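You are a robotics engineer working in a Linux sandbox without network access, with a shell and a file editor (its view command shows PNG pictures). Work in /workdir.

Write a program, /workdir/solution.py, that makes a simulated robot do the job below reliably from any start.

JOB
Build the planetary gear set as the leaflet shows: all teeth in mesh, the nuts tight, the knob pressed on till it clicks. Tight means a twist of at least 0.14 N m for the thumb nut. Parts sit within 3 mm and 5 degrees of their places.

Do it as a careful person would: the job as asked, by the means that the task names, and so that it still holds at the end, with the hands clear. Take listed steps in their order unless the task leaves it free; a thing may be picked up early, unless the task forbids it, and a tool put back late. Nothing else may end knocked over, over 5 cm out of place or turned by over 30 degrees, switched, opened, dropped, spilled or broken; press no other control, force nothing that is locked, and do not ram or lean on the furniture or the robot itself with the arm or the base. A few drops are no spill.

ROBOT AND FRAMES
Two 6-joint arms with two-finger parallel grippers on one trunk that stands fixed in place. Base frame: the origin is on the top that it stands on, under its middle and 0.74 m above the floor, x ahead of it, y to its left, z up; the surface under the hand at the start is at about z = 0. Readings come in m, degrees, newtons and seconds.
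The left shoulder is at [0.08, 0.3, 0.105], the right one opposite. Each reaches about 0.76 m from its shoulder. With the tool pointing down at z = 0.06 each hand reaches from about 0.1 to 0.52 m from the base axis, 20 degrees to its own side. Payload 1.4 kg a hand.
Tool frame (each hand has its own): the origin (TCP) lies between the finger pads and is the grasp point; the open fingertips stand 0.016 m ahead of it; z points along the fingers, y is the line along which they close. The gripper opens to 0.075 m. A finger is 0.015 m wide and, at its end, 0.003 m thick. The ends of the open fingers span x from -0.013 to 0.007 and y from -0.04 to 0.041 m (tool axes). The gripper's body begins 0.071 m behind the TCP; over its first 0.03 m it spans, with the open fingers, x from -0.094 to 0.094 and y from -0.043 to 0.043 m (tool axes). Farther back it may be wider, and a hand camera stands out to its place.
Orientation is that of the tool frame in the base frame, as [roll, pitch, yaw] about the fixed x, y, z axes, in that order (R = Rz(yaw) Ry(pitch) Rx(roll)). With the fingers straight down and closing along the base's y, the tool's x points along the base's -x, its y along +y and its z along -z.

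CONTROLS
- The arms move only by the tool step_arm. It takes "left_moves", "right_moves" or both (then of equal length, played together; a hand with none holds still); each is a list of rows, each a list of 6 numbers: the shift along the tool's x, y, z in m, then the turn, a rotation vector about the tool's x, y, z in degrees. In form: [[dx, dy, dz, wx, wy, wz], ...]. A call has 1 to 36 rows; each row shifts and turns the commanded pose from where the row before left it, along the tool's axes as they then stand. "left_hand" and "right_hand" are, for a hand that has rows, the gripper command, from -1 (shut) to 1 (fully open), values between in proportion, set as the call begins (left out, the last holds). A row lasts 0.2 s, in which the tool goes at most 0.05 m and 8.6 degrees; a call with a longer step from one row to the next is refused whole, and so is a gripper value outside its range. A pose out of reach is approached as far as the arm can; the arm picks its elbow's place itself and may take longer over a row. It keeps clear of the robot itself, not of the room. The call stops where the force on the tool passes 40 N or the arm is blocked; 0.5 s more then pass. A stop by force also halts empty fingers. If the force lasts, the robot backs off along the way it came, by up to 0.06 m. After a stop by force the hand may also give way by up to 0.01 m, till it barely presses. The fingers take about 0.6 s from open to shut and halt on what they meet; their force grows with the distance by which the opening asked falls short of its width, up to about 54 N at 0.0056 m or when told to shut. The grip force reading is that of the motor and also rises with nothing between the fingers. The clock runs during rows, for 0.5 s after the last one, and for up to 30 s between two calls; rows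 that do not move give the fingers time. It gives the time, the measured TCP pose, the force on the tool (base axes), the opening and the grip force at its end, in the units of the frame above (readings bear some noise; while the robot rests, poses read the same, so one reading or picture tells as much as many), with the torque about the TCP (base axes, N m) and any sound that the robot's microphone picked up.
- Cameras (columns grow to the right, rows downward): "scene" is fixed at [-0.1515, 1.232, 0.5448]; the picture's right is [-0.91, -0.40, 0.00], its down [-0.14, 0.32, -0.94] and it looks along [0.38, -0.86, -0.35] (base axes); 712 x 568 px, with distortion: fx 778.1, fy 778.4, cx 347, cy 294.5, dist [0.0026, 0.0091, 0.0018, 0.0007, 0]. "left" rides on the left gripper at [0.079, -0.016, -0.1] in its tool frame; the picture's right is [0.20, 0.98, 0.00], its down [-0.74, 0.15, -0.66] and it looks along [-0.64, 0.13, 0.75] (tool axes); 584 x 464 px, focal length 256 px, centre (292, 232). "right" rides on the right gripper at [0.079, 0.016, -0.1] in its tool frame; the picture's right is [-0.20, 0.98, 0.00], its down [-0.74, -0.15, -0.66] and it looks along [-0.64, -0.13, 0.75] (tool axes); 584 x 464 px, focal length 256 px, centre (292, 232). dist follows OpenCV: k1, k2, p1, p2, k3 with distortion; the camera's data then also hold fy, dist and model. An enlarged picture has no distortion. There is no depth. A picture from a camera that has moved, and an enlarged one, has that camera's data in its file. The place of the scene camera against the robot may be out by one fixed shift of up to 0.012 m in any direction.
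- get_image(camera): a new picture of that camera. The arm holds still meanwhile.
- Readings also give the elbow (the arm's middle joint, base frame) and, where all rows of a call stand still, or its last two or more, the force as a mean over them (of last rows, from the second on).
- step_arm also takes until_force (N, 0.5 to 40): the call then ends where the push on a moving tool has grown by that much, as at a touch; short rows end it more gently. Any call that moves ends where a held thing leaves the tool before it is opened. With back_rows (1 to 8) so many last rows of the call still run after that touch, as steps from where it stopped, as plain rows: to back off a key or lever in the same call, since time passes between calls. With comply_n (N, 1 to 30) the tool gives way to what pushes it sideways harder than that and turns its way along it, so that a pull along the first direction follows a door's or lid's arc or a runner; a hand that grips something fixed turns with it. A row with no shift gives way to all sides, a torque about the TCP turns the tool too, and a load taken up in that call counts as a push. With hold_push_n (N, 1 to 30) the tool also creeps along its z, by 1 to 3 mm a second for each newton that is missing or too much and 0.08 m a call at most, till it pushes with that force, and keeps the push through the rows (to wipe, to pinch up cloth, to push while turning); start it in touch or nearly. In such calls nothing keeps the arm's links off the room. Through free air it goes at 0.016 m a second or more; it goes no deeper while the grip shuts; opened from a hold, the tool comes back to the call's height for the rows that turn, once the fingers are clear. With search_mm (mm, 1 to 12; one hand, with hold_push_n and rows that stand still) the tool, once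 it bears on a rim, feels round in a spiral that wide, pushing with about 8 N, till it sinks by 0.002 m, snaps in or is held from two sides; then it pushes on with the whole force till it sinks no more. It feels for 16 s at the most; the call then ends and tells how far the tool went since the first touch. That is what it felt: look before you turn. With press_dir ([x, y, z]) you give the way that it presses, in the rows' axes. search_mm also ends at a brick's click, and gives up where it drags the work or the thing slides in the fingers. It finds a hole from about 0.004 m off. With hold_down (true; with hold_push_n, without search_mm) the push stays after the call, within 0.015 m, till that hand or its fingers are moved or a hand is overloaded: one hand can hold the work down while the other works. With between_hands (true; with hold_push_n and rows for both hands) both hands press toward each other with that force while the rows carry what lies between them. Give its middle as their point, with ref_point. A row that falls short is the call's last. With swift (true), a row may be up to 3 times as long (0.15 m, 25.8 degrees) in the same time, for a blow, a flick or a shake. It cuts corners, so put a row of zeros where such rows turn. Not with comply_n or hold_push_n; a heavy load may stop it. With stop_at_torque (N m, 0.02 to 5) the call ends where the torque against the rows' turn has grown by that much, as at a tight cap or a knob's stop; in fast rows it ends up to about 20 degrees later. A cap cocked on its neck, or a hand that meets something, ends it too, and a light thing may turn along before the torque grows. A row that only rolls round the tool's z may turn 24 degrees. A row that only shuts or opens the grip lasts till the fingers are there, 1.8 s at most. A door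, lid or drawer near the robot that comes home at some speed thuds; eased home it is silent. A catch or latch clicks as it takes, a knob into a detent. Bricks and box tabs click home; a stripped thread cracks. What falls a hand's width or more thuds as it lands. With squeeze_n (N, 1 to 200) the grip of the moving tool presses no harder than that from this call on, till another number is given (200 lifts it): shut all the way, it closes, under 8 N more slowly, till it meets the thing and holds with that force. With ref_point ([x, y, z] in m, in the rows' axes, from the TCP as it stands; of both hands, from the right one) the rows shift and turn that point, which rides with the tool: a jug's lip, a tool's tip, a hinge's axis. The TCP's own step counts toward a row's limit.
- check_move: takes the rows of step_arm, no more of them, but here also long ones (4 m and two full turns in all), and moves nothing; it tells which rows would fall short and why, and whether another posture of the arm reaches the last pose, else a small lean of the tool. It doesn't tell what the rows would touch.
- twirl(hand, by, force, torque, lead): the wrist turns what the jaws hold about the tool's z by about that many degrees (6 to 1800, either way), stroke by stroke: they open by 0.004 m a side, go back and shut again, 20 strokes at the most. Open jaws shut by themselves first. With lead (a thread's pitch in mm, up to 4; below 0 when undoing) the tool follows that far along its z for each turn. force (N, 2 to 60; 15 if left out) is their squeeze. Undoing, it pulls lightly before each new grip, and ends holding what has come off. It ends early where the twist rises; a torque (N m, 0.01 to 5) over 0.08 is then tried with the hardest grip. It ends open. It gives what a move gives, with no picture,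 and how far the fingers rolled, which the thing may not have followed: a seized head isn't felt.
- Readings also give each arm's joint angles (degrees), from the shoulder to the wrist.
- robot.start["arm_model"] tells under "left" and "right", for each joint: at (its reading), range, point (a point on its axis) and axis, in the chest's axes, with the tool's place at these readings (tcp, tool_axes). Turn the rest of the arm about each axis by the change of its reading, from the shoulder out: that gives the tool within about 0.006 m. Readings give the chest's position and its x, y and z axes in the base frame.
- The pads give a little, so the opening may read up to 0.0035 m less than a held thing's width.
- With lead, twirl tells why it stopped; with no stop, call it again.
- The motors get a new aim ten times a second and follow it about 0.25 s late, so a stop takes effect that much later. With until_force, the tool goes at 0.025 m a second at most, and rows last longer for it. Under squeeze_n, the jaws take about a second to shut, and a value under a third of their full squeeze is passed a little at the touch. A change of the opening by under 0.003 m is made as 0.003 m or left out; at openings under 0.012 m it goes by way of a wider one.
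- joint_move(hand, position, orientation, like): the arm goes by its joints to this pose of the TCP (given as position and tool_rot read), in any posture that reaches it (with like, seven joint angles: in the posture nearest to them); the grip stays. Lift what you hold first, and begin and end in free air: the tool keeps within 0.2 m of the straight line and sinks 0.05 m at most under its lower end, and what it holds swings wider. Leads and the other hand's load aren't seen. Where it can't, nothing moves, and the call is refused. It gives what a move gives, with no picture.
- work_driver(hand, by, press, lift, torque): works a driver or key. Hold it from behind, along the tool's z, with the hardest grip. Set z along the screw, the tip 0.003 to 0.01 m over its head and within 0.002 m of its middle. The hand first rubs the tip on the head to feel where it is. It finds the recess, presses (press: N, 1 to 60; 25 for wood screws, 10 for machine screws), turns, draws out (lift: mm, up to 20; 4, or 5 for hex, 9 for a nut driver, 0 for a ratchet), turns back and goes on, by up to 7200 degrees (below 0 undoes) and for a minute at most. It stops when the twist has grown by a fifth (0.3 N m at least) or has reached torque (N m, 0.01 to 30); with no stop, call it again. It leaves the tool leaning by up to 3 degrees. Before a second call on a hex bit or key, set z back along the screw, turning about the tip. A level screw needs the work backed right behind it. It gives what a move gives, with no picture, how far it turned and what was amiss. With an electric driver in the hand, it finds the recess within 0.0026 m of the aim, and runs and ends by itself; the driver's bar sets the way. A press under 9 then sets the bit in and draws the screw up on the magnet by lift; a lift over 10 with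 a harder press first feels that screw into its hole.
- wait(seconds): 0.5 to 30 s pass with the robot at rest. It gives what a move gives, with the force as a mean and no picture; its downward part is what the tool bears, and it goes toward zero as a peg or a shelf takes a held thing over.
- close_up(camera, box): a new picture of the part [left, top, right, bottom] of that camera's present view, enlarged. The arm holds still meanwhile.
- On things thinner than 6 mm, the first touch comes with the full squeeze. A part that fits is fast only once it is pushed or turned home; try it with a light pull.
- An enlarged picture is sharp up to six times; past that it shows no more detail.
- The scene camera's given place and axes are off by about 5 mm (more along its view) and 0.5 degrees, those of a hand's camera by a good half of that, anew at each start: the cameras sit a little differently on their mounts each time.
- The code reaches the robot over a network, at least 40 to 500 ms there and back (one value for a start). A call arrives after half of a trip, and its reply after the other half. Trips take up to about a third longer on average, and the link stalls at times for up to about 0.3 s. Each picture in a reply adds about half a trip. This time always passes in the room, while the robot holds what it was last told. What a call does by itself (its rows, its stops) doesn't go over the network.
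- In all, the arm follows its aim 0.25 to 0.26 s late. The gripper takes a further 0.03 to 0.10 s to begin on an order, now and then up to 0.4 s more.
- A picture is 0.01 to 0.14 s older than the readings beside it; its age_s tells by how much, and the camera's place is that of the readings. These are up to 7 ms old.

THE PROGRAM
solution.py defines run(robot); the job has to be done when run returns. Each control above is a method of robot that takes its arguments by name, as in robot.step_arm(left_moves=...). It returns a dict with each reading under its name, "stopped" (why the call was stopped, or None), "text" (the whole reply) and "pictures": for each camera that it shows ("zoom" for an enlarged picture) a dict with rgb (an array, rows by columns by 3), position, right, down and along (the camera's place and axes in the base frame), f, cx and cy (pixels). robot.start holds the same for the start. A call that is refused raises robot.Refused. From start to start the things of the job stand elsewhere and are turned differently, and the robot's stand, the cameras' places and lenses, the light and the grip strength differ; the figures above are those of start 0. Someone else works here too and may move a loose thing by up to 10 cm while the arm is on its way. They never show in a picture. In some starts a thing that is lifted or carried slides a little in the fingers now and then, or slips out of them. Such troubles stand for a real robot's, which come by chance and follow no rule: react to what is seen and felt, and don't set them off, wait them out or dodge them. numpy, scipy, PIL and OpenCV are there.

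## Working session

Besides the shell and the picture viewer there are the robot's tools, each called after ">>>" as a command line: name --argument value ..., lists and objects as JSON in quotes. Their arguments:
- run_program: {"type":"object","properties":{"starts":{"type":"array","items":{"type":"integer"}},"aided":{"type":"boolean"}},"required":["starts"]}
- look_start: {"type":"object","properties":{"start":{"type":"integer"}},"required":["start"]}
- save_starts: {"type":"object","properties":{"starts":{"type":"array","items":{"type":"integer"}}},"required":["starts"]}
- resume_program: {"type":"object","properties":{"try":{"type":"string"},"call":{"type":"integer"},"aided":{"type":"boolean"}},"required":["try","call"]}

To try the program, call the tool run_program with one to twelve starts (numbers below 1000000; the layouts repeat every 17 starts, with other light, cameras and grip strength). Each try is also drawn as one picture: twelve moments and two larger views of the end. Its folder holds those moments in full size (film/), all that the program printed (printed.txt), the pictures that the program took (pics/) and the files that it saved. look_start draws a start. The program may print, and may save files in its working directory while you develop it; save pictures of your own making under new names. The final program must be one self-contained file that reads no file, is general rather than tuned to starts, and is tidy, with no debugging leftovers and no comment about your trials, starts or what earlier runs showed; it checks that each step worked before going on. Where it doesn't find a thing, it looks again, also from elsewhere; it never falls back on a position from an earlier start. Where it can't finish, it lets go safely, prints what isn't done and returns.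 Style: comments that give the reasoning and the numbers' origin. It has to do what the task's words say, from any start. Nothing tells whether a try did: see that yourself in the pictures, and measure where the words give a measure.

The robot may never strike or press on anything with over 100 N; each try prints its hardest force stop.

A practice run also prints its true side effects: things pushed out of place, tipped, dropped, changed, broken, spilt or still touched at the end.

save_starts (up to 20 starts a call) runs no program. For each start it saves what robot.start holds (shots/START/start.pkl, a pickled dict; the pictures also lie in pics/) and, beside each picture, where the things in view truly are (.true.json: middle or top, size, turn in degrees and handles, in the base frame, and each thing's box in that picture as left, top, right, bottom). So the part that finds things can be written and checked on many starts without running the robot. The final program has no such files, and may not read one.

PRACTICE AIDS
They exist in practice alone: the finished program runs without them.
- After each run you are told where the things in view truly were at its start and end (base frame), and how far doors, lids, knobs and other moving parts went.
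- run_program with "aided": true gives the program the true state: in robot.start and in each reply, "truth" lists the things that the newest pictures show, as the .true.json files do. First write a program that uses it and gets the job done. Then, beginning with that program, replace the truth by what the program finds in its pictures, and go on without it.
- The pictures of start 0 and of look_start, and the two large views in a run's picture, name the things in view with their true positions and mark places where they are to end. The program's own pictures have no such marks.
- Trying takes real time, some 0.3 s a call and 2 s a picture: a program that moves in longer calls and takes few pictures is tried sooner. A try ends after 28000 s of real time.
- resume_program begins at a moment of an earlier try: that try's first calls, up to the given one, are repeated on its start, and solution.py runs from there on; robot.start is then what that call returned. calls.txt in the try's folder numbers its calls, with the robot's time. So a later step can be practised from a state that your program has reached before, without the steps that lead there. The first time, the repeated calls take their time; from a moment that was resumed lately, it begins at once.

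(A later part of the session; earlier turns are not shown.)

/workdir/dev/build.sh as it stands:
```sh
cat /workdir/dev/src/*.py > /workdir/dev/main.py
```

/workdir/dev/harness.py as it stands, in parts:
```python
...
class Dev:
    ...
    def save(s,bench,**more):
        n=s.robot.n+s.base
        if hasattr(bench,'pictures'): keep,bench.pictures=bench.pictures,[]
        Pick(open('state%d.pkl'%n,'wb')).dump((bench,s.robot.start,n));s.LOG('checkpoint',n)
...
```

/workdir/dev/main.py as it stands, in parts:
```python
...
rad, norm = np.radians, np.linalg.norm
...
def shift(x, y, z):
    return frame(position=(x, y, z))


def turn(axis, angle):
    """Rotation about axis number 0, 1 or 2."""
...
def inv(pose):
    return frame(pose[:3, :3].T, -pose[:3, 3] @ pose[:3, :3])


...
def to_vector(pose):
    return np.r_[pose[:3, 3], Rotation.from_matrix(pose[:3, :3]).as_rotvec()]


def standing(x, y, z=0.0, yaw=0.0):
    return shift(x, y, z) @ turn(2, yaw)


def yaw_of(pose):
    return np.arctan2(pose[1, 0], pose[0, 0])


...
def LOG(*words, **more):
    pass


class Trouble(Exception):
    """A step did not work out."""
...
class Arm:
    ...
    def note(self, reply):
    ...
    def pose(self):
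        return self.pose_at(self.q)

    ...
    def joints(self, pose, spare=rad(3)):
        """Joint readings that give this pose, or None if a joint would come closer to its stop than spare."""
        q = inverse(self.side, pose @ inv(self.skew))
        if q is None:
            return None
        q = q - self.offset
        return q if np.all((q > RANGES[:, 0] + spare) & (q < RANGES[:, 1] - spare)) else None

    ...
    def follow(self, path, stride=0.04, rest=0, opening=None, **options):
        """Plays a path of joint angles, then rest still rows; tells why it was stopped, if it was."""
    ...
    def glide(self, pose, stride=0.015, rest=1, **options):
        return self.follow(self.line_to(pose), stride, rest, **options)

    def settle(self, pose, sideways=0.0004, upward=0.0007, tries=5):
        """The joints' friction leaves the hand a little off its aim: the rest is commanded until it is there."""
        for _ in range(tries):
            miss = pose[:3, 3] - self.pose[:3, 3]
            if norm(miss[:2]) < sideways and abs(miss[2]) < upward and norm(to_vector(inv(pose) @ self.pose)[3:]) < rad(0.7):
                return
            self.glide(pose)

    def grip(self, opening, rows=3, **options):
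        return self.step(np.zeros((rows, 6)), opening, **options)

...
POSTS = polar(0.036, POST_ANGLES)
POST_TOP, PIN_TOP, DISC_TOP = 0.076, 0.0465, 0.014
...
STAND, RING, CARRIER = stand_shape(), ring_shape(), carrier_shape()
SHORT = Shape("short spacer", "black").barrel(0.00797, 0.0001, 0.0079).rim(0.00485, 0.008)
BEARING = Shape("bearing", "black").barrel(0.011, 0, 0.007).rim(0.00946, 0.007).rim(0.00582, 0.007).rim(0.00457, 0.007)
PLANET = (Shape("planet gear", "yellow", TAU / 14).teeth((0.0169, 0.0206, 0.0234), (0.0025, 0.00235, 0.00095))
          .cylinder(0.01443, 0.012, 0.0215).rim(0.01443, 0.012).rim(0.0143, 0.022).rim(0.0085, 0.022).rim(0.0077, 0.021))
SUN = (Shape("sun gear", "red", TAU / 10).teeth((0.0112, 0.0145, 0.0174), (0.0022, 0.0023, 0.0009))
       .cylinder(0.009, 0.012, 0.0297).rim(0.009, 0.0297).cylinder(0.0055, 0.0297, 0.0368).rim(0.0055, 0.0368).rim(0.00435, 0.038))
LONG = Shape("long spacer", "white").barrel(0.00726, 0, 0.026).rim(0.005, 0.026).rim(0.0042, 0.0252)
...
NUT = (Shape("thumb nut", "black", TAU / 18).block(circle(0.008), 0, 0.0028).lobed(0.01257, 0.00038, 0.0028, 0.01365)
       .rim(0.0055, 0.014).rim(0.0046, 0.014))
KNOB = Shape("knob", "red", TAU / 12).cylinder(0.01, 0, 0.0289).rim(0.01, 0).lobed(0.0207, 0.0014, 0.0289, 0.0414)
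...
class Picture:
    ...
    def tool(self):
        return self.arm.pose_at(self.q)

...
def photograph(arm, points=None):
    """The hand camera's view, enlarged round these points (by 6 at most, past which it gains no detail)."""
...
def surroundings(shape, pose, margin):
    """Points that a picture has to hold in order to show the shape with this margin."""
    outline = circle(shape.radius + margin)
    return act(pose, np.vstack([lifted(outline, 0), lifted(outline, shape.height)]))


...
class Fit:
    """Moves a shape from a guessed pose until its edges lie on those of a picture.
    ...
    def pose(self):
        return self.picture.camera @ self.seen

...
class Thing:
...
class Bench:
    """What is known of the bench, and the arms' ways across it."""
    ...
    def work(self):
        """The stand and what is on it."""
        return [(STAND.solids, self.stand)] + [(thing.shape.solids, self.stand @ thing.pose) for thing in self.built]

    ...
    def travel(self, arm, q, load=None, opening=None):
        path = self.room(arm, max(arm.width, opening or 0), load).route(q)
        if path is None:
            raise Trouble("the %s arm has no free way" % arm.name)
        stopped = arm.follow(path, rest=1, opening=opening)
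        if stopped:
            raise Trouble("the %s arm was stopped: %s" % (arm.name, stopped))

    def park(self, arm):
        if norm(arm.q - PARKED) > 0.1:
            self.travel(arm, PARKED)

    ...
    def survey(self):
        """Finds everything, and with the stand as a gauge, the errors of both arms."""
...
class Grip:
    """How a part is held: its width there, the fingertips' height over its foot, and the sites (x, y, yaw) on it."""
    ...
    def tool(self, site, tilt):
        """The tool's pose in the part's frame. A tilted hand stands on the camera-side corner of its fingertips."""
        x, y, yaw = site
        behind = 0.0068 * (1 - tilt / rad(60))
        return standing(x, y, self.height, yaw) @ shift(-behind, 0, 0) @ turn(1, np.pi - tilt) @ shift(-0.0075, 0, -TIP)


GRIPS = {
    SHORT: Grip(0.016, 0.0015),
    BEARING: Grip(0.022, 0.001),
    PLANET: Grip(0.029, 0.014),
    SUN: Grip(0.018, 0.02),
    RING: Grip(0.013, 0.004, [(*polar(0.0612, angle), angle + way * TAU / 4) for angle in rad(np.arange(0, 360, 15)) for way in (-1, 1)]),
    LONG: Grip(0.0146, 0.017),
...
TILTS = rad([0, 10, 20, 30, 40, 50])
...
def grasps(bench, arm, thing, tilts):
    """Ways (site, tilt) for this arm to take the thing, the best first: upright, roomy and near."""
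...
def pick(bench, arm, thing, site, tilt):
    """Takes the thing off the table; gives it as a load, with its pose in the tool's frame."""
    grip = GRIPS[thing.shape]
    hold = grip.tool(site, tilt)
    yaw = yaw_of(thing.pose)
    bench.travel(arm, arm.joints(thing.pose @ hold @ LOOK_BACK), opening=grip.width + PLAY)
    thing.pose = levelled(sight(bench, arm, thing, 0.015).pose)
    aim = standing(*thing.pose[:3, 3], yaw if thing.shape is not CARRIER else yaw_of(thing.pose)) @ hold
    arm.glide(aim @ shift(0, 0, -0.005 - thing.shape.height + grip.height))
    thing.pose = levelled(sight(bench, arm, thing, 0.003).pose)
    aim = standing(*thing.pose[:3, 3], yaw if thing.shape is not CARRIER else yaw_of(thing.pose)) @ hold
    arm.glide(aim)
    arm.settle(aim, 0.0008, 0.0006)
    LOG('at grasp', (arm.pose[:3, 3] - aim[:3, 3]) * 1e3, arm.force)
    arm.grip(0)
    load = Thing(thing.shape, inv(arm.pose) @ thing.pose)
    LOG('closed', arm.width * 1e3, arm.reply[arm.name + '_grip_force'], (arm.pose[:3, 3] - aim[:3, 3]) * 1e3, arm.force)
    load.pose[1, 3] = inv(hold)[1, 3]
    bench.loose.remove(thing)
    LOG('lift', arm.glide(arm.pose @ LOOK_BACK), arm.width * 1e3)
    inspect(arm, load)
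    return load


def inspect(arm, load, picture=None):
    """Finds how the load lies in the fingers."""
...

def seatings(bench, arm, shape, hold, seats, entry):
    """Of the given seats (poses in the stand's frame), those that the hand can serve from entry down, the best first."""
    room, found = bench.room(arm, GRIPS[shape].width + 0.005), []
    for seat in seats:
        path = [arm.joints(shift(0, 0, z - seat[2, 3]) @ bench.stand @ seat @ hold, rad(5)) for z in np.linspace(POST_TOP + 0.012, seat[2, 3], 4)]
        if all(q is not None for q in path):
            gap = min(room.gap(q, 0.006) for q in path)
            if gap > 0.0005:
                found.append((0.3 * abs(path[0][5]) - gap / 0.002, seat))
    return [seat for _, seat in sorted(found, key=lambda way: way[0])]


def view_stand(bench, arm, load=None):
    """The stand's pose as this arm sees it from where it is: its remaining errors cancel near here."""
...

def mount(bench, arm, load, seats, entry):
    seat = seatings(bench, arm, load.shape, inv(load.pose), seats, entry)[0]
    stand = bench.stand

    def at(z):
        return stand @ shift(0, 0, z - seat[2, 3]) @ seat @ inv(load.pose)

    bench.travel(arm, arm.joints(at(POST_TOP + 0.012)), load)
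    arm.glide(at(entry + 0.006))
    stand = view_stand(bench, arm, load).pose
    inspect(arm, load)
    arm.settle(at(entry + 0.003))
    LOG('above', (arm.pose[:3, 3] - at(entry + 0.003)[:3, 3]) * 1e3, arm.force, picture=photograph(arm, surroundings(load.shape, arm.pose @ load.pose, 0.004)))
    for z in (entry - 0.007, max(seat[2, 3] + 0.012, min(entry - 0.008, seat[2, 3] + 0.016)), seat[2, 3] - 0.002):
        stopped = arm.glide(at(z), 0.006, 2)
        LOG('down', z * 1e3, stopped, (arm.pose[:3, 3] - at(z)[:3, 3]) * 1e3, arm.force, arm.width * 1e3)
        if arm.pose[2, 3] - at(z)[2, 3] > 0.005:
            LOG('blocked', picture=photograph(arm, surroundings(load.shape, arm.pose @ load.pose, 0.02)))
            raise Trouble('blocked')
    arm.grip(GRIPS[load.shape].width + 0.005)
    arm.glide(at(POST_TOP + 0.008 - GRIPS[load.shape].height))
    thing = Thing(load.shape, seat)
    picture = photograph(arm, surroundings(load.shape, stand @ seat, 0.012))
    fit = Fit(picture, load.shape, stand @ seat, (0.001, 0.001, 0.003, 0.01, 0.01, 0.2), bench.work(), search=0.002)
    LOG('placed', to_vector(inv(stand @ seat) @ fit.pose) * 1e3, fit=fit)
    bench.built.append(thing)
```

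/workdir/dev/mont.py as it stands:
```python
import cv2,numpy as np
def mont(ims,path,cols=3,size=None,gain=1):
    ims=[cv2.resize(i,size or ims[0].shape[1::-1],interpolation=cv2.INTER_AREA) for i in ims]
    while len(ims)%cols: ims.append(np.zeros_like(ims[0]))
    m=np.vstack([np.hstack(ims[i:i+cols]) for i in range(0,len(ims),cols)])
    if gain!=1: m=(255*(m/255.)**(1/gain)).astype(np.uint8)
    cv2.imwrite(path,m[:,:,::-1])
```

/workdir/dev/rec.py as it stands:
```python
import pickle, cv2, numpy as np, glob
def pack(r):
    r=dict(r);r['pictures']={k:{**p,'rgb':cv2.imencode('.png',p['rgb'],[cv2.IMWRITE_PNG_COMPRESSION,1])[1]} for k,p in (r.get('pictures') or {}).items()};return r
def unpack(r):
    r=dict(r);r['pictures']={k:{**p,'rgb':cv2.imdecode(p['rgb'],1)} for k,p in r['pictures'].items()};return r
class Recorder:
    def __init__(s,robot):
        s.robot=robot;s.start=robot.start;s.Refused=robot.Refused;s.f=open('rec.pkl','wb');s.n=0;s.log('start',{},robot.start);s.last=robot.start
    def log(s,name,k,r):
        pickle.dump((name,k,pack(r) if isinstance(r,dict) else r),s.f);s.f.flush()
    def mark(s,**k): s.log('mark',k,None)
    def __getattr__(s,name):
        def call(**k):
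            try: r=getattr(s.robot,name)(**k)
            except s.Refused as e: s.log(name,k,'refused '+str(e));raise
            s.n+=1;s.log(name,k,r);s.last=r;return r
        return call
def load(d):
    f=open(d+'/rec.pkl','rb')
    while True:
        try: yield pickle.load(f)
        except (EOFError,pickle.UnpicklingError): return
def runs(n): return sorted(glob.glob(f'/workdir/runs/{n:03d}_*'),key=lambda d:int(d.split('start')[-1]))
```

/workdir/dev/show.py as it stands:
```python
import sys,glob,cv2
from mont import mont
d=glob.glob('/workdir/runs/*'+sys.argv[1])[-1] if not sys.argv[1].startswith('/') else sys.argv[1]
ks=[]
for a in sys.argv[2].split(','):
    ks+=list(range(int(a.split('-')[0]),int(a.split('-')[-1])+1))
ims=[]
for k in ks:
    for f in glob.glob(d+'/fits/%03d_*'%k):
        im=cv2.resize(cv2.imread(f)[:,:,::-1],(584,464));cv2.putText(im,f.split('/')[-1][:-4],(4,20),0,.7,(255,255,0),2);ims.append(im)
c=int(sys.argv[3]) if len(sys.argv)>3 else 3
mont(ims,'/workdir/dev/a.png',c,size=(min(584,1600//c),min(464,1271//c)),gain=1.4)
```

```bash
cd /workdir/dev; python3 - <<'E'
p='src/70_handle.py';s=open(p).read()
a=s.index("def mount(")
s=s[:a]+'''def mount(bench, arm, load, seats, gates):
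    seat = seatings(bench, arm, load.shape, inv(load.pose), seats)[0]
    stand = bench.stand

    def at(z, twist=0.0):
        return stand @ shift(0, 0, z - seat[2, 3]) @ seat @ turn(2, twist) @ inv(load.pose)

    def height():
        return (inv(stand) @ arm.pose @ load.pose)[2, 3]

    def log(word, z):
        LOG(word, z * 1e3, 'at', (inv(stand) @ arm.pose @ load.pose)[:3, 3] * 1e3 - np.r_[seat[:2, 3] * 1e3, 0], 'F', arm.force, arm.torque * 10, arm.width * 1e3, arm.reply['stopped'] or '')

    bench.travel(arm, arm.joints(at(POST_TOP + 0.012)), load)
    for gate in gates:
        arm.glide(at(gate + 0.008), 0.01)
        stand = view_stand(bench, arm, load).pose
        inspect(arm, load)
        arm.settle(at(gate + 0.004), 0.0006, 0.0015)
        log('above', gate + 0.004)
        if load.shape in (NUT, KNOB):
            return seat, stand, at, log
        for attempt in range(4):
            arm.glide(at(gate - 0.008), 0.004, 2)
            log('down', gate - 0.008)
            if height() < gate - 0.0035:
                break
            LOG('blocked', picture=photograph(arm, surroundings(load.shape, arm.pose @ load.pose, 0.01)))
            z = height()
            swing = min(0.25, 0.004 / load.shape.radius)
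            arm.follow([arm.joints(at(z - 0.002, k * swing)) for k in (1, -1, 1, -1, 0)], 0.003, 2)
            log('wiggled', z - 0.002)
            if height() < gate - 0.0035:
                break
            arm.glide(at(gate + 0.008), 0.01)
            arm.settle(at(gate + 0.004), 0.0006, 0.0015)
        else:
            raise Trouble('blocked')
    for _ in range(3):
        arm.glide(at(seat[2, 3] - 0.002), 0.008, 2)
        log('seat', seat[2, 3])
        if height() < seat[2, 3] + 0.001:
            break
    let_go(bench, arm, load, seat, stand)


def let_go(bench, arm, load, seat, stand):
    seat = standing(*seat[:3, 3], yaw_of(inv(stand) @ arm.pose @ load.pose))
    arm.grip(GRIPS[load.shape].width + 0.005)
    arm.glide(shift(0, 0, max(POST_TOP, seat[2, 3] + load.shape.height) + 0.01 - seat[2, 3] - GRIPS[load.shape].height) @ arm.pose)
    picture = photograph(arm, surroundings(load.shape, stand @ seat, 0.012))
    fit = Fit(picture, load.shape, stand @ seat, (0.001, 0.001, 0.003, 0.01, 0.01, 0.2), bench.work(), search=0.002)
    LOG('placed', to_vector(inv(stand @ seat) @ fit.pose) * 1e3, fit=fit)
    bench.built.append(Thing(load.shape, seat))


def choose(bench, shape, seats):
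    """The best way to bring a part of this kind to one of these seats: arm, thing, site, tilt."""
    things = [thing for thing in bench.loose if thing.shape is shape]
    for tilt in TILTS:
        for arm in bench.arms:
            for thing in sorted(things, key=lambda thing: norm(thing.place - arm.base)):
                for site, _ in grasps(bench, arm, thing, [tilt])[:1]:
                    if seatings(bench, arm, shape, GRIPS[shape].tool(GRIPS[shape].sites[0], tilt), seats):
                        return arm, thing, site, tilt
    raise Trouble('no way')
'''
s=s.replace("def seatings(bench, arm, shape, hold, seats, entry):","def seatings(bench, arm, shape, hold, seats):")
s=s.replace("Grip(0.013, 0.004","Grip(0.013, 0.0025")
s=s.replace("    arm.settle(aim, 0.0008, 0.0006)","    arm.settle(aim, 0.001, 0.001, 3)")
open(p,'w').write(s)
E
sh build.sh; cat > ../solution.py <<'E'
import sys; sys.path.insert(0,'/workdir/dev')
from harness import *
from main import *
def run(robot):
    D=Dev(robot);b=Bench(D.robot);b.survey();D.save(b)
    b.loose=[t for t in b.loose if t.weight>.3 or t.shape is LONG and t.weight>.2]
    C=[(0,0)];Y=rad(np.arange(0,360,15))
    for shape,z,places,gates in((SHORT,.014,POSTS,[POST_TOP]),(BEARING,.022,POSTS,[POST_TOP]),(PLANET,.022,POSTS,[.029]),(SUN,.022,C,[PIN_TOP,.034]),(RING,.022,C,[.034]),(LONG,.029,POSTS,[POST_TOP]),(CARRIER,.055,C,[POST_TOP]),(NUT,.063,POSTS,[POST_TOP]),(KNOB,.052,C,[.063])):
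        for post in places:
            seats=[standing(*post,z,y) for y in (rad([0,120,240]) if shape is CARRIER else Y)]
            a,t,site,tilt=choose(b,shape,seats);D.LOG('====',shape.name,a.name,t.place*1e3,np.degrees([site[2],tilt]))
            for o in b.arms:
                if o is not a: b.park(o)
            load=pick(b,a,t,site,tilt)
            r=mount(b,a,load,seats,gates)
            if shape is NUT:
                seat,stand,at,log=r;D.save(b)
                a.glide(at(.070),.003,2);log('nut on',.07);inspect(a,load)
                for i in range(14):
                    R=a.note(D.robot.twirl(hand=a.name,by=360,force=15,torque=.25,lead=1.25));D.LOG(R['text'][:400].split('\nt:')[0]);log('twirl',0)
                    pic=photograph(a,surroundings(NUT,stand@seat,.01));g=stand@seat;g[2,3]=(a.pose@load.pose)[2,3]
                    f=max([Fit(pic,NUT,g@turn(2,k*NUT.period/3),(.0005,.0005,.003,.01,.01,.2),search=.002) for k in range(3)],key=lambda f:f.quality);D.LOG('nut z',(inv(stand)@f.pose)[2,3]*1e3,fit=f)
                    if R['stopped'] or 'twist' in R['text'][:300]: break
                let_go(b,a,load,seat,stand)
            if shape is KNOB:
                seat,stand,at,log=r;D.save(b)
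                for i in range(10):
                    a.glide(shift(0,0,-.005)@a.pose,.003,2);log('knob',0);D.LOG(a.reply['text'][:150].split('\nt:')[0])
                    if a.reply['stopped'] or 'click' in a.reply['text']: break
                inspect(a,load);a.glide(shift(0,0,.0008*a.force[2])@a.pose,.005,2);log('eased',0)
                let_go(b,a,load,seat,stand)
            D.save(b)
    for a in b.arms: b.park(a)
E
```

```text
(no output)
```

>>> run_program --starts '[0,3,6,14]' --aided true

```text
start 0: the program crashed; ended at 551 s after 399 calls; force stops 0; side effects: wg high2 is still touched; picture: runs/018_start0/film.png
truly, at the start (base frame, m): gear stand middle [0.32, 0.087, 0.038], turned -87.0 degrees; short spacer middle [0.435, 0.359, 0.004], turned -168.0 degrees; sealed bearing middle [0.42, 0.491, 0.004], turned 102.0 degrees; planet gear middle [0.343, 0.309, 0.011], turned -128.0 degrees; sun gear middle [0.254, 0.222, 0.019], turned 26.0 degrees; short spacer middle [0.33, 0.201, 0.004], turned 150.0 degrees; sealed bearing middle [0.203, 0.444, 0.004], turned -86.0 degrees; ring gear middle [0.366, -0.306, 0.009], turned 55.0 degrees; planet gear middle [0.181, 0.219, 0.011], turned -20.0 degrees; short spacer middle [0.401, -0.061, 0.004], turned -57.0 degrees; sealed bearing middle [0.45, 0.271, 0.004], turned 144.0 degrees; planet gear middle [0.455, 0.097, 0.011], turned 20.0 degrees; long spacer middle [0.182, -0.164, 0.013], turned 70.0 degrees; thumb nut middle [0.449, -0.068, 0.007], turned -129.0 degrees; thumb nut middle [0.468, 0.176, 0.007], turned 72.0 degrees; hand knob middle [0.511, 0.431, 0.021], turned -164.0 degrees
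truly, at the end (base frame, m): gear stand middle [0.32, 0.087, 0.038], turned -87.0 degrees; short spacer middle [0.301, 0.117, 0.018], turned 125.0 degrees; sealed bearing middle [0.304, 0.055, 0.025], turned 23.0 degrees; planet gear middle [0.301, 0.117, 0.033], turned -165.0 degrees; sun gear middle [0.32, 0.087, 0.041], turned 38.0 degrees; long spacer middle [0.356, 0.089, 0.042], turned 153.0 degrees; short spacer middle [0.356, 0.09, 0.018], turned 65.0 degrees; ring gear middle [0.322, 0.088, 0.031], turned 75.0 degrees; planet gear middle [0.356, 0.09, 0.033], turned -85.0 degrees; long spacer middle [0.274, -0.174, 0.013], turned 106.0 degrees; sealed bearing middle [0.301, 0.117, 0.025], turned -113.0 degrees; planet gear middle [0.305, 0.055, 0.033], turned 97.0 degrees; long spacer middle [0.181, -0.157, 0.064], turned 70.0 degrees; carrier plate middle [0.168, 0.018, 0.004], turned 15.0 degrees; thumb nut middle [0.449, -0.068, 0.007], turned -129.0 degrees; thumb nut middle [0.195, -0.091, 0.007], turned 122.0 degrees
Traceback (most recent call last):
  File "solution.py", line 15, in run
    r=mount(b,a,load,seats,gates)
  File "/workdir/dev/main.py", line 1185, in mount
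    seat = seatings(bench, arm, load.shape, inv(load.pose), seats)[0]
           ~~~~~~~~~~~~~~~~~~~~~~~~~~~~~~~~~~~~~~~~~~~~~~~~~~~~~~~^^^
IndexError: list index out of range

start 3: the program crashed; ended at 271 s after 180 calls; force stops 0; side effects: none; picture: runs/018_start3/film.png
truly, at the start (base frame, m): gear stand middle [0.336, -0.434, 0.038], turned 64.0 degrees; short spacer middle [0.216, -0.054, 0.004], turned -173.0 degrees; sealed bearing middle [0.272, -0.012, 0.004], turned 36.0 degrees; sun gear middle [0.491, -0.061, 0.019], turned -121.0 degrees; long spacer middle [0.283, -0.208, 0.013], turned 167.0 degrees; short spacer middle [0.37, -0.192, 0.004], turned 2.0 degrees; sealed bearing middle [0.334, -0.268, 0.004], turned 99.0 degrees; ring gear middle [0.426, -0.652, 0.009], turned 161.0 degrees; planet gear middle [0.144, -0.201, 0.011], turned -61.0 degrees; long spacer middle [0.13, -0.454, 0.013], turned 42.0 degrees; short spacer middle [0.304, -0.113, 0.004], turned 111.0 degrees; sealed bearing middle [0.508, 0.017, 0.004], turned -110.0 degrees; planet gear middle [0.42, -0.187, 0.011], turned -84.0 degrees; long spacer middle [0.407, -0.247, 0.013], turned 148.0 degrees; carrier plate middle [0.152, -0.369, 0.004], turned 92.0 degrees; thumb nut middle [0.147, -0.511, 0.007], turned -43.0 degrees
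truly, at the end (base frame, m): gear stand middle [0.336, -0.434, 0.038], turned 64.0 degrees; short spacer middle [0.191, 0.012, 0.004], turned -175.0 degrees; sealed bearing middle [0.272, -0.012, 0.004], turned 36.0 degrees; long spacer middle [0.283, -0.208, 0.013], turned 167.0 degrees; short spacer middle [0.37, -0.192, 0.004], turned 2.0 degrees; sealed bearing middle [0.334, -0.268, 0.004], turned 99.0 degrees; ring gear middle [0.426, -0.652, 0.009], turned 161.0 degrees; planet gear middle [0.144, -0.201, 0.011], turned -61.0 degrees; long spacer middle [0.13, -0.454, 0.013], turned 42.0 degrees; short spacer middle [0.304, -0.113, 0.004], turned 111.0 degrees; sealed bearing middle [0.508, 0.017, 0.004], turned -110.0 degrees; planet gear middle [0.42, -0.187, 0.011], turned -84.0 degrees; long spacer middle [0.407, -0.247, 0.013], turned 148.0 degrees; carrier plate middle [0.152, -0.369, 0.004], turned 92.0 degrees; thumb nut middle [0.147, -0.511, 0.007], turned -43.0 degrees; thumb nut middle [0.25, -0.626, 0.007], turned 79.0 degrees
Traceback (most recent call last):
  File "solution.py", line 15, in run
    r=mount(b,a,load,seats,gates)
  File "/workdir/dev/main.py", line 1221, in mount
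    raise Trouble('blocked')
main.Trouble: blocked

start 6: the program crashed; ended at 245 s after 184 calls; force stops 0; side effects: none; picture: runs/018_start6/film.png
truly, at the start (base frame, m): gear stand middle [0.38, -0.3, 0.038], turned -42.0 degrees; sealed bearing middle [0.16, 0.055, 0.004], turned 36.0 degrees; planet gear middle [0.237, -0.084, 0.011], turned -41.0 degrees; sun gear middle [0.22, 0.028, 0.019], turned -48.0 degrees; long spacer middle [0.457, -0.455, 0.013], turned -26.0 degrees; short spacer middle [0.471, -0.407, 0.004], turned -36.0 degrees; sealed bearing middle [0.119, -0.061, 0.004], turned 167.0 degrees; ring gear middle [0.652, -0.437, 0.009], turned -144.0 degrees; planet gear middle [0.217, -0.165, 0.011], turned 30.0 degrees; long spacer middle [0.332, -0.45, 0.013], turned 172.0 degrees; short spacer middle [0.539, -0.397, 0.004], turned -66.0 degrees; sealed bearing middle [0.253, -0.348, 0.004], turned -70.0 degrees; planet gear middle [0.134, -0.368, 0.011], turned 20.0 degrees; long spacer middle [0.451, -0.159, 0.013], turned -155.0 degrees; carrier plate middle [0.416, -0.576, 0.004], turned -178.0 degrees; thumb nut middle [0.503, -0.357, 0.007], turned 124.0 degrees
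truly, at the end (base frame, m): gear stand middle [0.38, -0.3, 0.038], turned -42.0 degrees; sealed bearing middle [0.16, 0.055, 0.004], turned 36.0 degrees; planet gear middle [0.237, -0.084, 0.011], turned -41.0 degrees; sun gear middle [0.22, 0.028, 0.019], turned -48.0 degrees; long spacer middle [0.457, -0.455, 0.013], turned -26.0 degrees; short spacer middle [0.471, -0.407, 0.004], turned -36.0 degrees; sealed bearing middle [0.119, -0.061, 0.004], turned 167.0 degrees; ring gear middle [0.652, -0.437, 0.009], turned -144.0 degrees; planet gear middle [0.217, -0.165, 0.011], turned 30.0 degrees; long spacer middle [0.332, -0.45, 0.013], turned 172.0 degrees; short spacer middle [0.539, -0.397, 0.004], turned -66.0 degrees; sealed bearing middle [0.253, -0.348, 0.004], turned -70.0 degrees; planet gear middle [0.134, -0.368, 0.011], turned 20.0 degrees; long spacer middle [0.451, -0.159, 0.013], turned -155.0 degrees; carrier plate middle [0.416, -0.576, 0.004], turned -178.0 degrees; thumb nut middle [0.503, -0.357, 0.007], turned 124.0 degrees
Traceback (most recent call last):
  File "solution.py", line 15, in run
    r=mount(b,a,load,seats,gates)
  File "/workdir/dev/main.py", line 1221, in mount
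    raise Trouble('blocked')
main.Trouble: blocked

start 14: the program crashed; ended at 439 s after 355 calls; force stops 0; side effects: none; picture: runs/018_start14/film.png
truly, at the start (base frame, m): gear stand middle [0.293, 0.074, 0.038], turned -94.0 degrees; short spacer middle [0.354, 0.219, 0.004], turned -156.0 degrees; sealed bearing middle [0.319, 0.268, 0.004], turned 165.0 degrees; planet gear middle [0.22, 0.423, 0.011], turned -59.0 degrees; sun gear middle [0.46, 0.299, 0.019], turned 42.0 degrees; sealed bearing middle [0.204, 0.186, 0.004], turned -179.0 degrees; ring gear middle [0.519, -0.239, 0.009], turned -13.0 degrees; planet gear middle [0.173, 0.28, 0.011], turned 110.0 degrees; long spacer middle [0.477, -0.045, 0.013], turned 85.0 degrees; short spacer middle [0.431, 0.099, 0.004], turned 146.0 degrees; sealed bearing middle [0.414, 0.031, 0.004], turned -114.0 degrees; planet gear middle [0.44, 0.159, 0.011], turned 134.0 degrees; long spacer middle [0.411, -0.136, 0.013], turned -125.0 degrees; carrier plate middle [0.185, -0.223, 0.004], turned 112.0 degrees; thumb nut middle [0.414, -0.022, 0.007], turned -149.0 degrees; thumb nut middle [0.276, -0.303, 0.007], turned -126.0 degrees
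truly, at the end (base frame, m): gear stand middle [0.295, 0.074, 0.038], turned -96.0 degrees; short spacer middle [0.331, 0.07, 0.018], turned 179.0 degrees; sealed bearing middle [0.28, 0.107, 0.025], turned -101.0 degrees; planet gear middle [0.28, 0.107, 0.033], turned -140.0 degrees; sun gear middle [0.295, 0.073, 0.041], turned -13.0 degrees; short spacer middle [0.28, 0.107, 0.018], turned 97.0 degrees; sealed bearing middle [0.331, 0.07, 0.025], turned 79.0 degrees; ring gear middle [0.519, -0.239, 0.009], turned -13.0 degrees; planet gear middle [0.332, 0.07, 0.033], turned 13.0 degrees; long spacer middle [0.477, -0.045, 0.013], turned 85.0 degrees; short spacer middle [0.273, 0.044, 0.018], turned 169.0 degrees; sealed bearing middle [0.274, 0.044, 0.025], turned 135.0 degrees; planet gear middle [0.273, 0.044, 0.033], turned 141.0 degrees; long spacer middle [0.411, -0.136, 0.013], turned -125.0 degrees; carrier plate middle [0.185, -0.223, 0.004], turned 112.0 degrees; thumb nut middle [0.414, -0.022, 0.007], turned -149.0 degrees
Traceback (most recent call last):
  File "solution.py", line 11, in run
    a,t,site,tilt=choose(b,shape,seats);D.LOG('====',shape.name,a.name,t.place*1e3,np.degrees([site[2],tilt]))
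                  ~~~~~~^^^^^^^^^^^^^^^
  File "/workdir/dev/main.py", line 1249, in choose
    raise Trouble('no way')
main.Trouble: no way
```

```bash
cd /workdir/runs; sed -n '/==== planet/,$p' 018_start0/log.txt | grep -v "checkpoint\|lift" | cut -c1-130 | tail -75; for s in 3 6; do echo; sed -n '/====/,$p' 018_start$s/log.txt | head -14 | cut -c1-130; done
```

```text
279 seat 22 at [ 0.6  0.4 21.7] F [ 1.  -1.2  0.6] [-0.2 -0.1  0.1] 26.6 
282 placed [ 0.4 -0.2 -0.  -2.1  0.1  9.3] q0.85 n308 #58
282 ==== planet gear left [348. 310.] [0. 0.]
284 sight planet gear [-0.6 -1.3  0.2] z 0.16 q0.86 n322 #59
286 sight planet gear [ 0.1 -0.9 -0.1] z 0.105 q0.83 n306 #60
287 at grasp [-0.5 -0.8 -0.2] [-0.3  0.3  0.9]
288 closed 27.7 53.7 [-0.1 -1.  -0.3] [0.9 0.6 1. ]
290 held planet gear [0.4 0.3 0.1] [0.  0.4 0.2] q0.78 n251 #61
293 stand [-0.5 -1.   0.2 -4.2 -1.8 -3.5] q0.85 n382 #62
294 held planet gear [-0.1  0.   0.1] [-0.1 -0.  -0.1] q0.73 n251 #63
295 above 33 at [-0.6 -0.3 32.9] F [-0.5  1.1  0.2] [ 0.1 -0.1  0. ] 27.7 
296 down 21 at [-0.3  0.7 22.2] F [-0.3 -0.5  2.2] [ 0.1 -0.4  0.1] 27.7 
297 seat 22 at [ 0.5 -0.  21.9] F [0.5 0.1 3. ] [-0.2 -0.3  0.1] 27.7 
300 placed [-0.2 -0.   0.3 -1.6 -1.7 -2.9] q0.83 n307 #64
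300 ==== planet gear left [459.2  96.5] [240.   0.]
302 sight planet gear [1.3 0.6 1.2] z 1.21 q0.84 n324 #65
304 sight planet gear [-0.2  0.4 -0.3] z 0.95 q0.78 n303 #66
308 at grasp [ 0.5 -0.7 -0.3] [-0.7  0.5 -0.5]
309 closed 27 54.1 [ 0.8 -1.  -0.3] [ 0.8 -0.6  0.5]
311 held planet gear [-1.2  0.3  0. ] [ 0.   0.3 -0.8] q0.79 n247 #67
314 stand [ 0.3 -1.5  0.6 -4.8 -6.1 -3.2] q0.88 n425 #68
315 held planet gear [-0.1  0.   0.1] [-0.1 -0.1 -0.1] q0.77 n247 #69
316 above 33 at [-0.2 -0.  32.3] F [ 0.5 -0.5 -0.2] [ 0.2  0.3 -0.5] 26.9 
317 down 21 at [ 0.4  0.1 22.6] F [ 0.2 -0.3  0.4] [0.4 0.4 0. ] 26.9 
318 seat 22 at [ 0.4  0.2 21.7] F [-0.1 -0.2  2.9] [ 0.3 -0.5  0. ] 26.9 
321 placed [-0.3  0.5  0.4 -0.3  0.9 -2.2] q0.82 n302 #70
321 ==== sun gear left [258.6 223.8] [345.   0.]
323 sight sun gear [-1.1 -1.2  0.3] z 0.311 q0.85 n264 #71
325 sight sun gear [ 0.1 -0.6 -0.1] z 0.188 q0.79 n256 #72
328 at grasp [ 0.6 -0.  -0.4] [ 0.3  0.9 -0.4]
329 closed 16.2 53.8 [ 0.3 -0.2 -0.1] [-0.4  0.8 -0.1]
331 held sun gear [ 0.1  0.3 -0.2] [0.  0.3 0.9] q0.81 n200 #73
334 stand [ 0.6 -1.6  0.6 -3.6 -4.7 -3.7] q0.87 n421 #74
335 held sun gear [ 0. -0.  0.] [-0.   0.   0.1] q0.76 n200 #75
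339 above 50.5 at [-0.4  0.  50.9] F [0.  0.4 0.4] [-0.2  0.2  0.1] 16.2 
340 down 38.5 at [-0.5 -0.3 40.7] F [ 1.7 -0.8  0.8] [0.3 0.  0. ] 16.2 
342 stand [-0.2 -1.1  0.3 -3.9 -4.7 -0.7] q0.87 n411 #76
343 held sun gear [ 0.  0. -0.] [0.  0.  0.1] q0.76 n200 #77
344 above 38 at [ 0.3  0.4 39.2] F [-2.7  1.3  0. ] [0.4 0.2 0. ] 16.2 
345 down 26 at [ 0.4  0.2 26.6] F [ 0.4 -0.1  0.6] [0.2 0.4 0. ] 16.2 
346 seat 22 at [-0.   0.4 22.2] F [ 1.1 -1.2  3.1] [ 0.8  0.  -0.2] 16.2 
349 placed [-0.6  0.1  0.7 -0.1 -2.  -3.4] q0.86 n213 #78
349 ==== ring gear left [ 362.8 -313. ] [-60.  50.]
351 sight ring gear [5.  4.7 5.9] z 5.94 q0.94 n329 #79
353 sight ring gear [ 2.1 -0.9  0.2] z 6.14 q0.65 n315 #80
354 at grasp [ 0.2  0.6 -0.2] [-0.1 -1.1  0.8]
355 closed 11.5 53.9 [ 0.9 -1.5  0.5] [ 0.9 -1.2  0.5]
357 held ring gear [-2.2  0.8  2.1] [ 0.4 -1.1  0.7] q0.93 n257 #81
360 stand [-1.2  0.2  0.3  4.6  0.3  1.1] q0.65 n255 #82
361 held ring gear [0.1 0.  0.3] [-1.4  0.  -1. ] q0.86 n262 #83
364 above 38 at [-0.1 -0.6 37.3] F [-0.8 -1.  -0.8] [ 0.5 -0.3  0.3] 11.5 
365 down 26 at [ 1.2  0.7 31.5] F [-0.5  1.   3. ] [ 0.1  1.  -1.1] 11.5 
366 blocked #84
367 wiggled 29.5 at [-0.  -0.5 24.7] F [ 1.8  0.1 -0.4] [ 0.7 -0.5 -0.3] 11.5 
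368 seat 22 at [-0.1  0.7 22.3] F [-0.3  0.   0.8] [-0.1  1.3 -0.4] 11.5 
371 placed [  1.6  -0.1   0.1  -2.5   0.5 -12.8] q0.81 n195 #85
371 ==== long spacer left [ 250. -127.] [300.  10.]
373 sight long spacer [ 0.7 -0.8  1. ] z 1.05 q0.82 n114 #86
375 sight long spacer [0.9 0.3 0.5] z 1.54 q0.79 n114 #87
377 at grasp [ 0.5 -0.5 -0.8] [ 0.   0.6 -0.4]
378 closed 13 54.5 [ 0.7 -1.  -1.6] [ 0.8 -1.6  0.8]
380 held long spacer [ 0.2  0.4 -0.2] [ 0.6  0.6 -0.1] q0.91 n85 #88
383 stand [-0.1 -0.8  0.6 -1.7 -3.5 -4. ] q0.78 n168 #89
384 held long spacer [0.  0.1 0. ] [-0.2  0.2  0. ] q0.78 n85 #90
385 above 80 at [ 0.2 -0.  80.7] F [ 0.2 -0.2  0.6] [0.1 0.2 0.1] 13 
386 down 68 at [ 0.3  0.4 68.1] F [ 2.3 -1.5  0.9] [0.1 0.  0. ] 13 
387 seat 29 at [ 0.3  1.5 30.6] F [-0.6  0.5  0.4] [ 0.4 -0.3  0.4] 13 
388 seat 29 at [ 0.5  1.3 28.7] F [-1.5  1.   1. ] [ 0.2 -0.4 -0.2] 12.8 
391 placed [ 0.2  0.3  0.6 -1.3 -2.3 10.1] q0.83 n65 #91
391 ==== long spacer left [ 184.4 -164.9] [285.  10.]
393 sight long spacer [ 0.4 -1.4  1.8] z 1.85 q0.86 n114 #92
395 sight long spacer [0.5 0.3 0.9] z 2.72 q0.70 n114 #93
396 at grasp [ 0.   0.3 -0.9] [-2.1  6.8 -1.1]
397 closed 13 54.4 [ 0.1  0.5 -2.3] [ 0.3 -0.7  0.6]
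399 held long spacer [ 0.1  0.5 -0.1] [ 0.7  0.4 -0.1] q0.93 n82 #94

142 ==== short spacer right [228.9 -47.2] [60.  0.]
144 sight short spacer [-1.8 16.1  0.2] z 0.163 q0.00 n103 #17
146 sight short spacer [3.2 1.2 0.1] z 0.269 q0.00 n105 #18
148 at grasp [-0.4 -0.4  0.4] [0.4 0.7 3. ]
149 closed 0 39.2 [-1.2  0.4  0.2] [0.2 0.7 1.5]
150 lift None 0
151 held short spacer [1.5 0.  0.9] [ 0.  -0.1 -0. ] q0.05 n62 #19
154 stand [-1.   1.2 -0.1  3.4  4.  -1.1] q0.89 n523 #20
155 held short spacer [-0.   1.8  0.3] [ 0.1 -0.  -0. ] q0.13 n69 #21
157 above 80 at [ 0.3  0.3 79.8] F [-3.8  0.1 -1. ] [ 0.3 -0.3  0.2] 0 
158 down 68 at [ 0.2 -0.3 73. ] F [ 2.1 -0.3  7.1] [ 0.9 -0.4  0. ] 0 
159 blocked #22
160 wiggled 71 at [-1.3 -1.6 73.1] F [2.2 0.4 6.1] [ 0.6  0.  -0.4] 0 
166 down 68 at [ 0.4  0.3 73.2] F [ 2.1 -0.3  4. ] [ 0.6 -0.1  0.1] 0 

138 ==== short spacer right [ 292.8 -196.7] [30.  0.]
140 sight short spacer [-13.7   3.9  -0.1] z -0.0656 q0.00 n104 #17
142 sight short spacer [-3.8 -3.2 -0. ] z -0.0694 q0.05 n105 #18
143 at grasp [ 0.1  0.3 -0.1] [-0.3  0.   1.4]
144 closed 0 38.5 [-0.5  0.4  0.1] [0.8 0.7 0.9]
145 lift None 0
146 held short spacer [-0.1  0.1 -0.1] [0. 0. 0.] q0.02 n53 #19
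149 stand [-0.5 -0.8  0.7  2.3  2.8 -2. ] q0.89 n436 #20
150 held short spacer [-0.   0.4  0.1] [ 0.1 -0.   0. ] q0.08 n52 #21
154 above 80 at [ 0.5 -0.1 79.1] F [ 0.8  0.9 -0.1] [-0.2  0.  -0.1] 0 
155 down 68 at [ 1.1  0.5 75.3] F [ 2.1 -0.2  4.7] [-0.3  0.2  0.2] 0 
156 blocked #22
157 wiggled 73.3 at [-0.5  0.6 75. ] F [ 1.1 -0.3  4.1] [0.3 0.2 0.1] 0 
161 down 68 at [ 0.5  0.8 75. ] F [2.8 0.1 4.1] [0.3 0.5 0.2] 0 
```

```bash
cd /workdir/runs; grep -v "checkpoint\|lift\|view\|at grasp\|closed\|sight\|held" 018_start14/log.txt | cut -c1-125 | head -70; cd ../dev;  python3 show.py 018_start0 80,82-85,89 3
```

```text
136 ==== short spacer left [353. 207.] [345.   0.]
148 stand [-1.9 -1.6 -0.2 -4.5 -2.2 -4. ] q0.87 n386 #20
153 above 80 at [-0.1 -0.1 79. ] F [ 0.7 -0.4 -0.3] [-0.1  0.   0.1] 14.3 
154 down 68 at [ 0.   0.3 70.1] F [ 0.7 -0.2  0.2] [0.3 0.2 0.3] 14.3 
155 seat 14 at [ 0.3  0.6 13.9] F [-0.6  0.7  0.8] [-0.1  0.3  0. ] 14.3 
158 placed [-0.1 -0.8  0.4 -0.4 -4.9 -0.7] q0.92 n92 #22
158 ==== short spacer left [216.4 -66.9] [300.   0.]
169 stand [-1.6 -0.9 -0.3 -5.4 -1.8 -1.5] q0.90 n449 #26
171 above 80 at [ 0.1  0.2 79.7] F [-0.2 -0.9  0.3] [ 0.2 -0.2  0.2] 14.3 
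172 down 68 at [ 0.1  0.5 68.1] F [ 0.6 -0.6  0.8] [ 0.4  0.4 -0.2] 14.3 
173 seat 14 at [ 0.3  1.1 19. ] F [ 0.3 -0.4  7.4] [-2.9 -3.4  0.3] 14.3 
174 seat 14 at [ 0.8  0.8 18.1] F [-0.4 -0.2 10.4] [-3.7 -4.8 -0.3] 14.3 
175 seat 14 at [ 0.7  0.7 17.7] F [-2.8  2.4 12.4] [-5.8 -6.9  0.4] 14.3 
178 placed [ -1.5  -0.2  -0.   -5.1  -3.7 -39.3] q0.87 n91 #28
178 ==== short spacer left [425.   81.6] [285.   0.]
189 stand [-0.1 -2.   0.4 -6.5 -5.8 -5.3] q0.90 n465 #32
195 above 80 at [ 0.8  0.6 79.8] F [ 1.3 -0.4  0.5] [-0.1  0.1 -0.1] 14.3 
196 down 68 at [-0.6  0.9 68.1] F [ 1.6 -1.3  0.6] [0.1 0.2 0.1] 14.3 
197 seat 14 at [-0.4  1.3 14.6] F [-0.3 -0.1  0.8] [ 0.3 -0.4 -0.4] 14.3 
200 placed [ -0.4  -0.3  -0.4  -5.3  -2.6 -25. ] q0.88 n91 #34
200 ==== bearing left [203.4 178.9] [75.  0.]
214 stand [-1.7 -1.3 -0.  -4.5 -4.5 -3.5] q0.85 n370 #38
217 above 80 at [-0.   0.5 80. ] F [ 0.  -0.6 -0.6] [0.2 0.1 0.2] 20.3 
218 down 68 at [-0.7  0.4 68.7] F [ 1.4 -1.2  0.4] [0.1 0.2 0.1] 20.3 
219 seat 22 at [-0.3  0.5 22.5] F [ 0.8 -0.8  0.5] [0.3 0.1 0.2] 20.3 
222 placed [  0.5  -0.4  -0.3   0.7  -0.9 -56. ] q0.92 n154 #40
222 ==== bearing left [320.7 257.5] [270.   0.]
236 stand [-0.4 -2.3 -0.5 -5.9 -2.6 -4.9] q0.89 n458 #44
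239 above 80 at [ 0.5 -0.4 79.6] F [-1.1  0.8 -0.2] [0.  0.3 0. ] 20.3 
240 down 68 at [-0.4  0.6 66.6] F [-0.  -0.   0.3] [0.  0.2 0. ] 20.3 
241 seat 22 at [-0.   0.4 21.6] F [-1.5  1.3  0.9] [ 0.3 -0.1 -0.1] 20.3 
244 placed [ 0.  -0.5 -0.4 -2.9  1.8 27.5] q0.88 n152 #46
244 ==== bearing left [405.4  14.5] [45.  0.]
255 stand [-0.2 -1.8  0.2 -7.1 -5.7 -6.8] q0.89 n431 #50
257 above 80 at [ 0.4 -0.2 80.7] F [ 0.1 -0.1  0.6] [0.2 0.  0. ] 20.3 
258 down 68 at [ 0.8 -0.1 74.7] F [ 1.4 -2.   4.1] [0.1 0.  0. ] 20.3 
259 blocked #52
260 wiggled 72.7 at [-0.8  1.5 66.8] F [-1.2  1.4 -1. ] [-0.2 -0.5 -0.4] 20.3 
261 seat 22 at [-0.1  0.6 21.3] F [0.7 0.3 0.7] [0.6 0.3 0.1] 20.3 
264 placed [   0.2   -0.1   -0.1   -2.7   -3.2 -160.7] q0.82 n152 #53
264 ==== planet gear left [174.4 276.9] [45.  0.]
275 stand [-1.7 -1.4 -0.1 -3.7 -4.5 -3.4] q0.88 n330 #57
277 above 33 at [-0.1 -0.1 32. ] F [-0.6  1.2  0.8] [0.1 0.2 0.1] 27.5 
278 down 21 at [ 1.2 -0.  22.2] F [ 1.  -1.   0.8] [ 0.   0.3 -0.3] 27.5 
279 seat 22 at [ 0.2  0.5 21.7] F [ 1.7 -1.4  3.4] [ 0.2 -0.7  0.2] 27.5 
282 placed [ 0.7 -0.2  0.5 -0.5 -2.   1.9] q0.82 n303 #59
282 ==== planet gear left [225.3 418.9] [30.  0.]
296 stand [-1.3 -0.9 -0.5 -2.4 -1.9 -0.9] q0.86 n378 #63
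300 above 33 at [-0.1 -0.1 31.9] F [ 0.1  0.4 -1.2] [-0.1  0.3  0.1] 27.8 
301 down 21 at [-0.6 -0.5 22.4] F [-1.   1.   0.2] [-0.1 -0.3 -0.1] 27.8 
302 seat 22 at [-0.2 -0.4 22.1] F [-0.4  0.1  1.1] [-0.2  0.1 -0.4] 27.8 
305 placed [ 0.  -0.6  0.6 -4.2 -2.6  0.5] q0.89 n303 #65
305 ==== planet gear left [436.1 142.9] [300.   0.]
316 stand [-0.9 -2.   0.2 -6.3 -6.6 -3.6] q0.88 n415 #69
319 above 33 at [-0.3 -0.3 32.5] F [-2.3  2.9  0.1] [0.  0.  0.4] 27.5 
320 down 21 at [ 0.1  1.3 23.3] F [ 0.5 -0.6  0.9] [ 0.3 -0.1  0. ] 27.5 
321 seat 22 at [ 0.3  0.8 21.6] F [ 0.6 -0.1  3.2] [ 0.4 -0.6 -0.5] 27.5 
324 placed [-0.  -0.7  0.1 -2.2 -2.6  0.3] q0.86 n302 #71
324 ==== sun gear left [460.7 282.5] [45.  0.]
338 stand [-1.4 -1.2 -0.1 -5.7 -4.9 -1.9] q0.88 n436 #75
342 above 50.5 at [-0.3  0.3 50.6] F [-1.  -0.3 -0.1] [ 0.1  0.2 -0.2] 16.5 
343 down 38.5 at [ 0.2 -0.8 39.7] F [ 1.  -0.9  0.9] [-0.1  0.2  0.2] 16.5 
345 stand [-0.8 -1.9  0.  -6.1 -4.8 -3.2] q0.87 n435 #77
348 above 38 at [ 0.3  0.2 38.8] F [0.7 0.3 0.3] [0.1 0.4 0. ] 16.5 
349 down 26 at [ 0.6  0.1 30.7] F [ 2.1 -1.3  4.3] [ 0.2  0.4 -0.3] 16.5 
350 blocked #79
351 wiggled 28.7 at [-0.8  1.6 21.9] F [ 0.7 -0.5  0.2] [0.1 0.  0. ] 16.2 
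352 seat 22 at [-0.4  1.5 21.7] F [ 2.6 -1.2  2.5] [ 0.4 -0.2 -0.2] 16.2 
355 placed [ 0.9  0.4  0.8  0.7 -1.   7.7] q0.86 n212 #80
```

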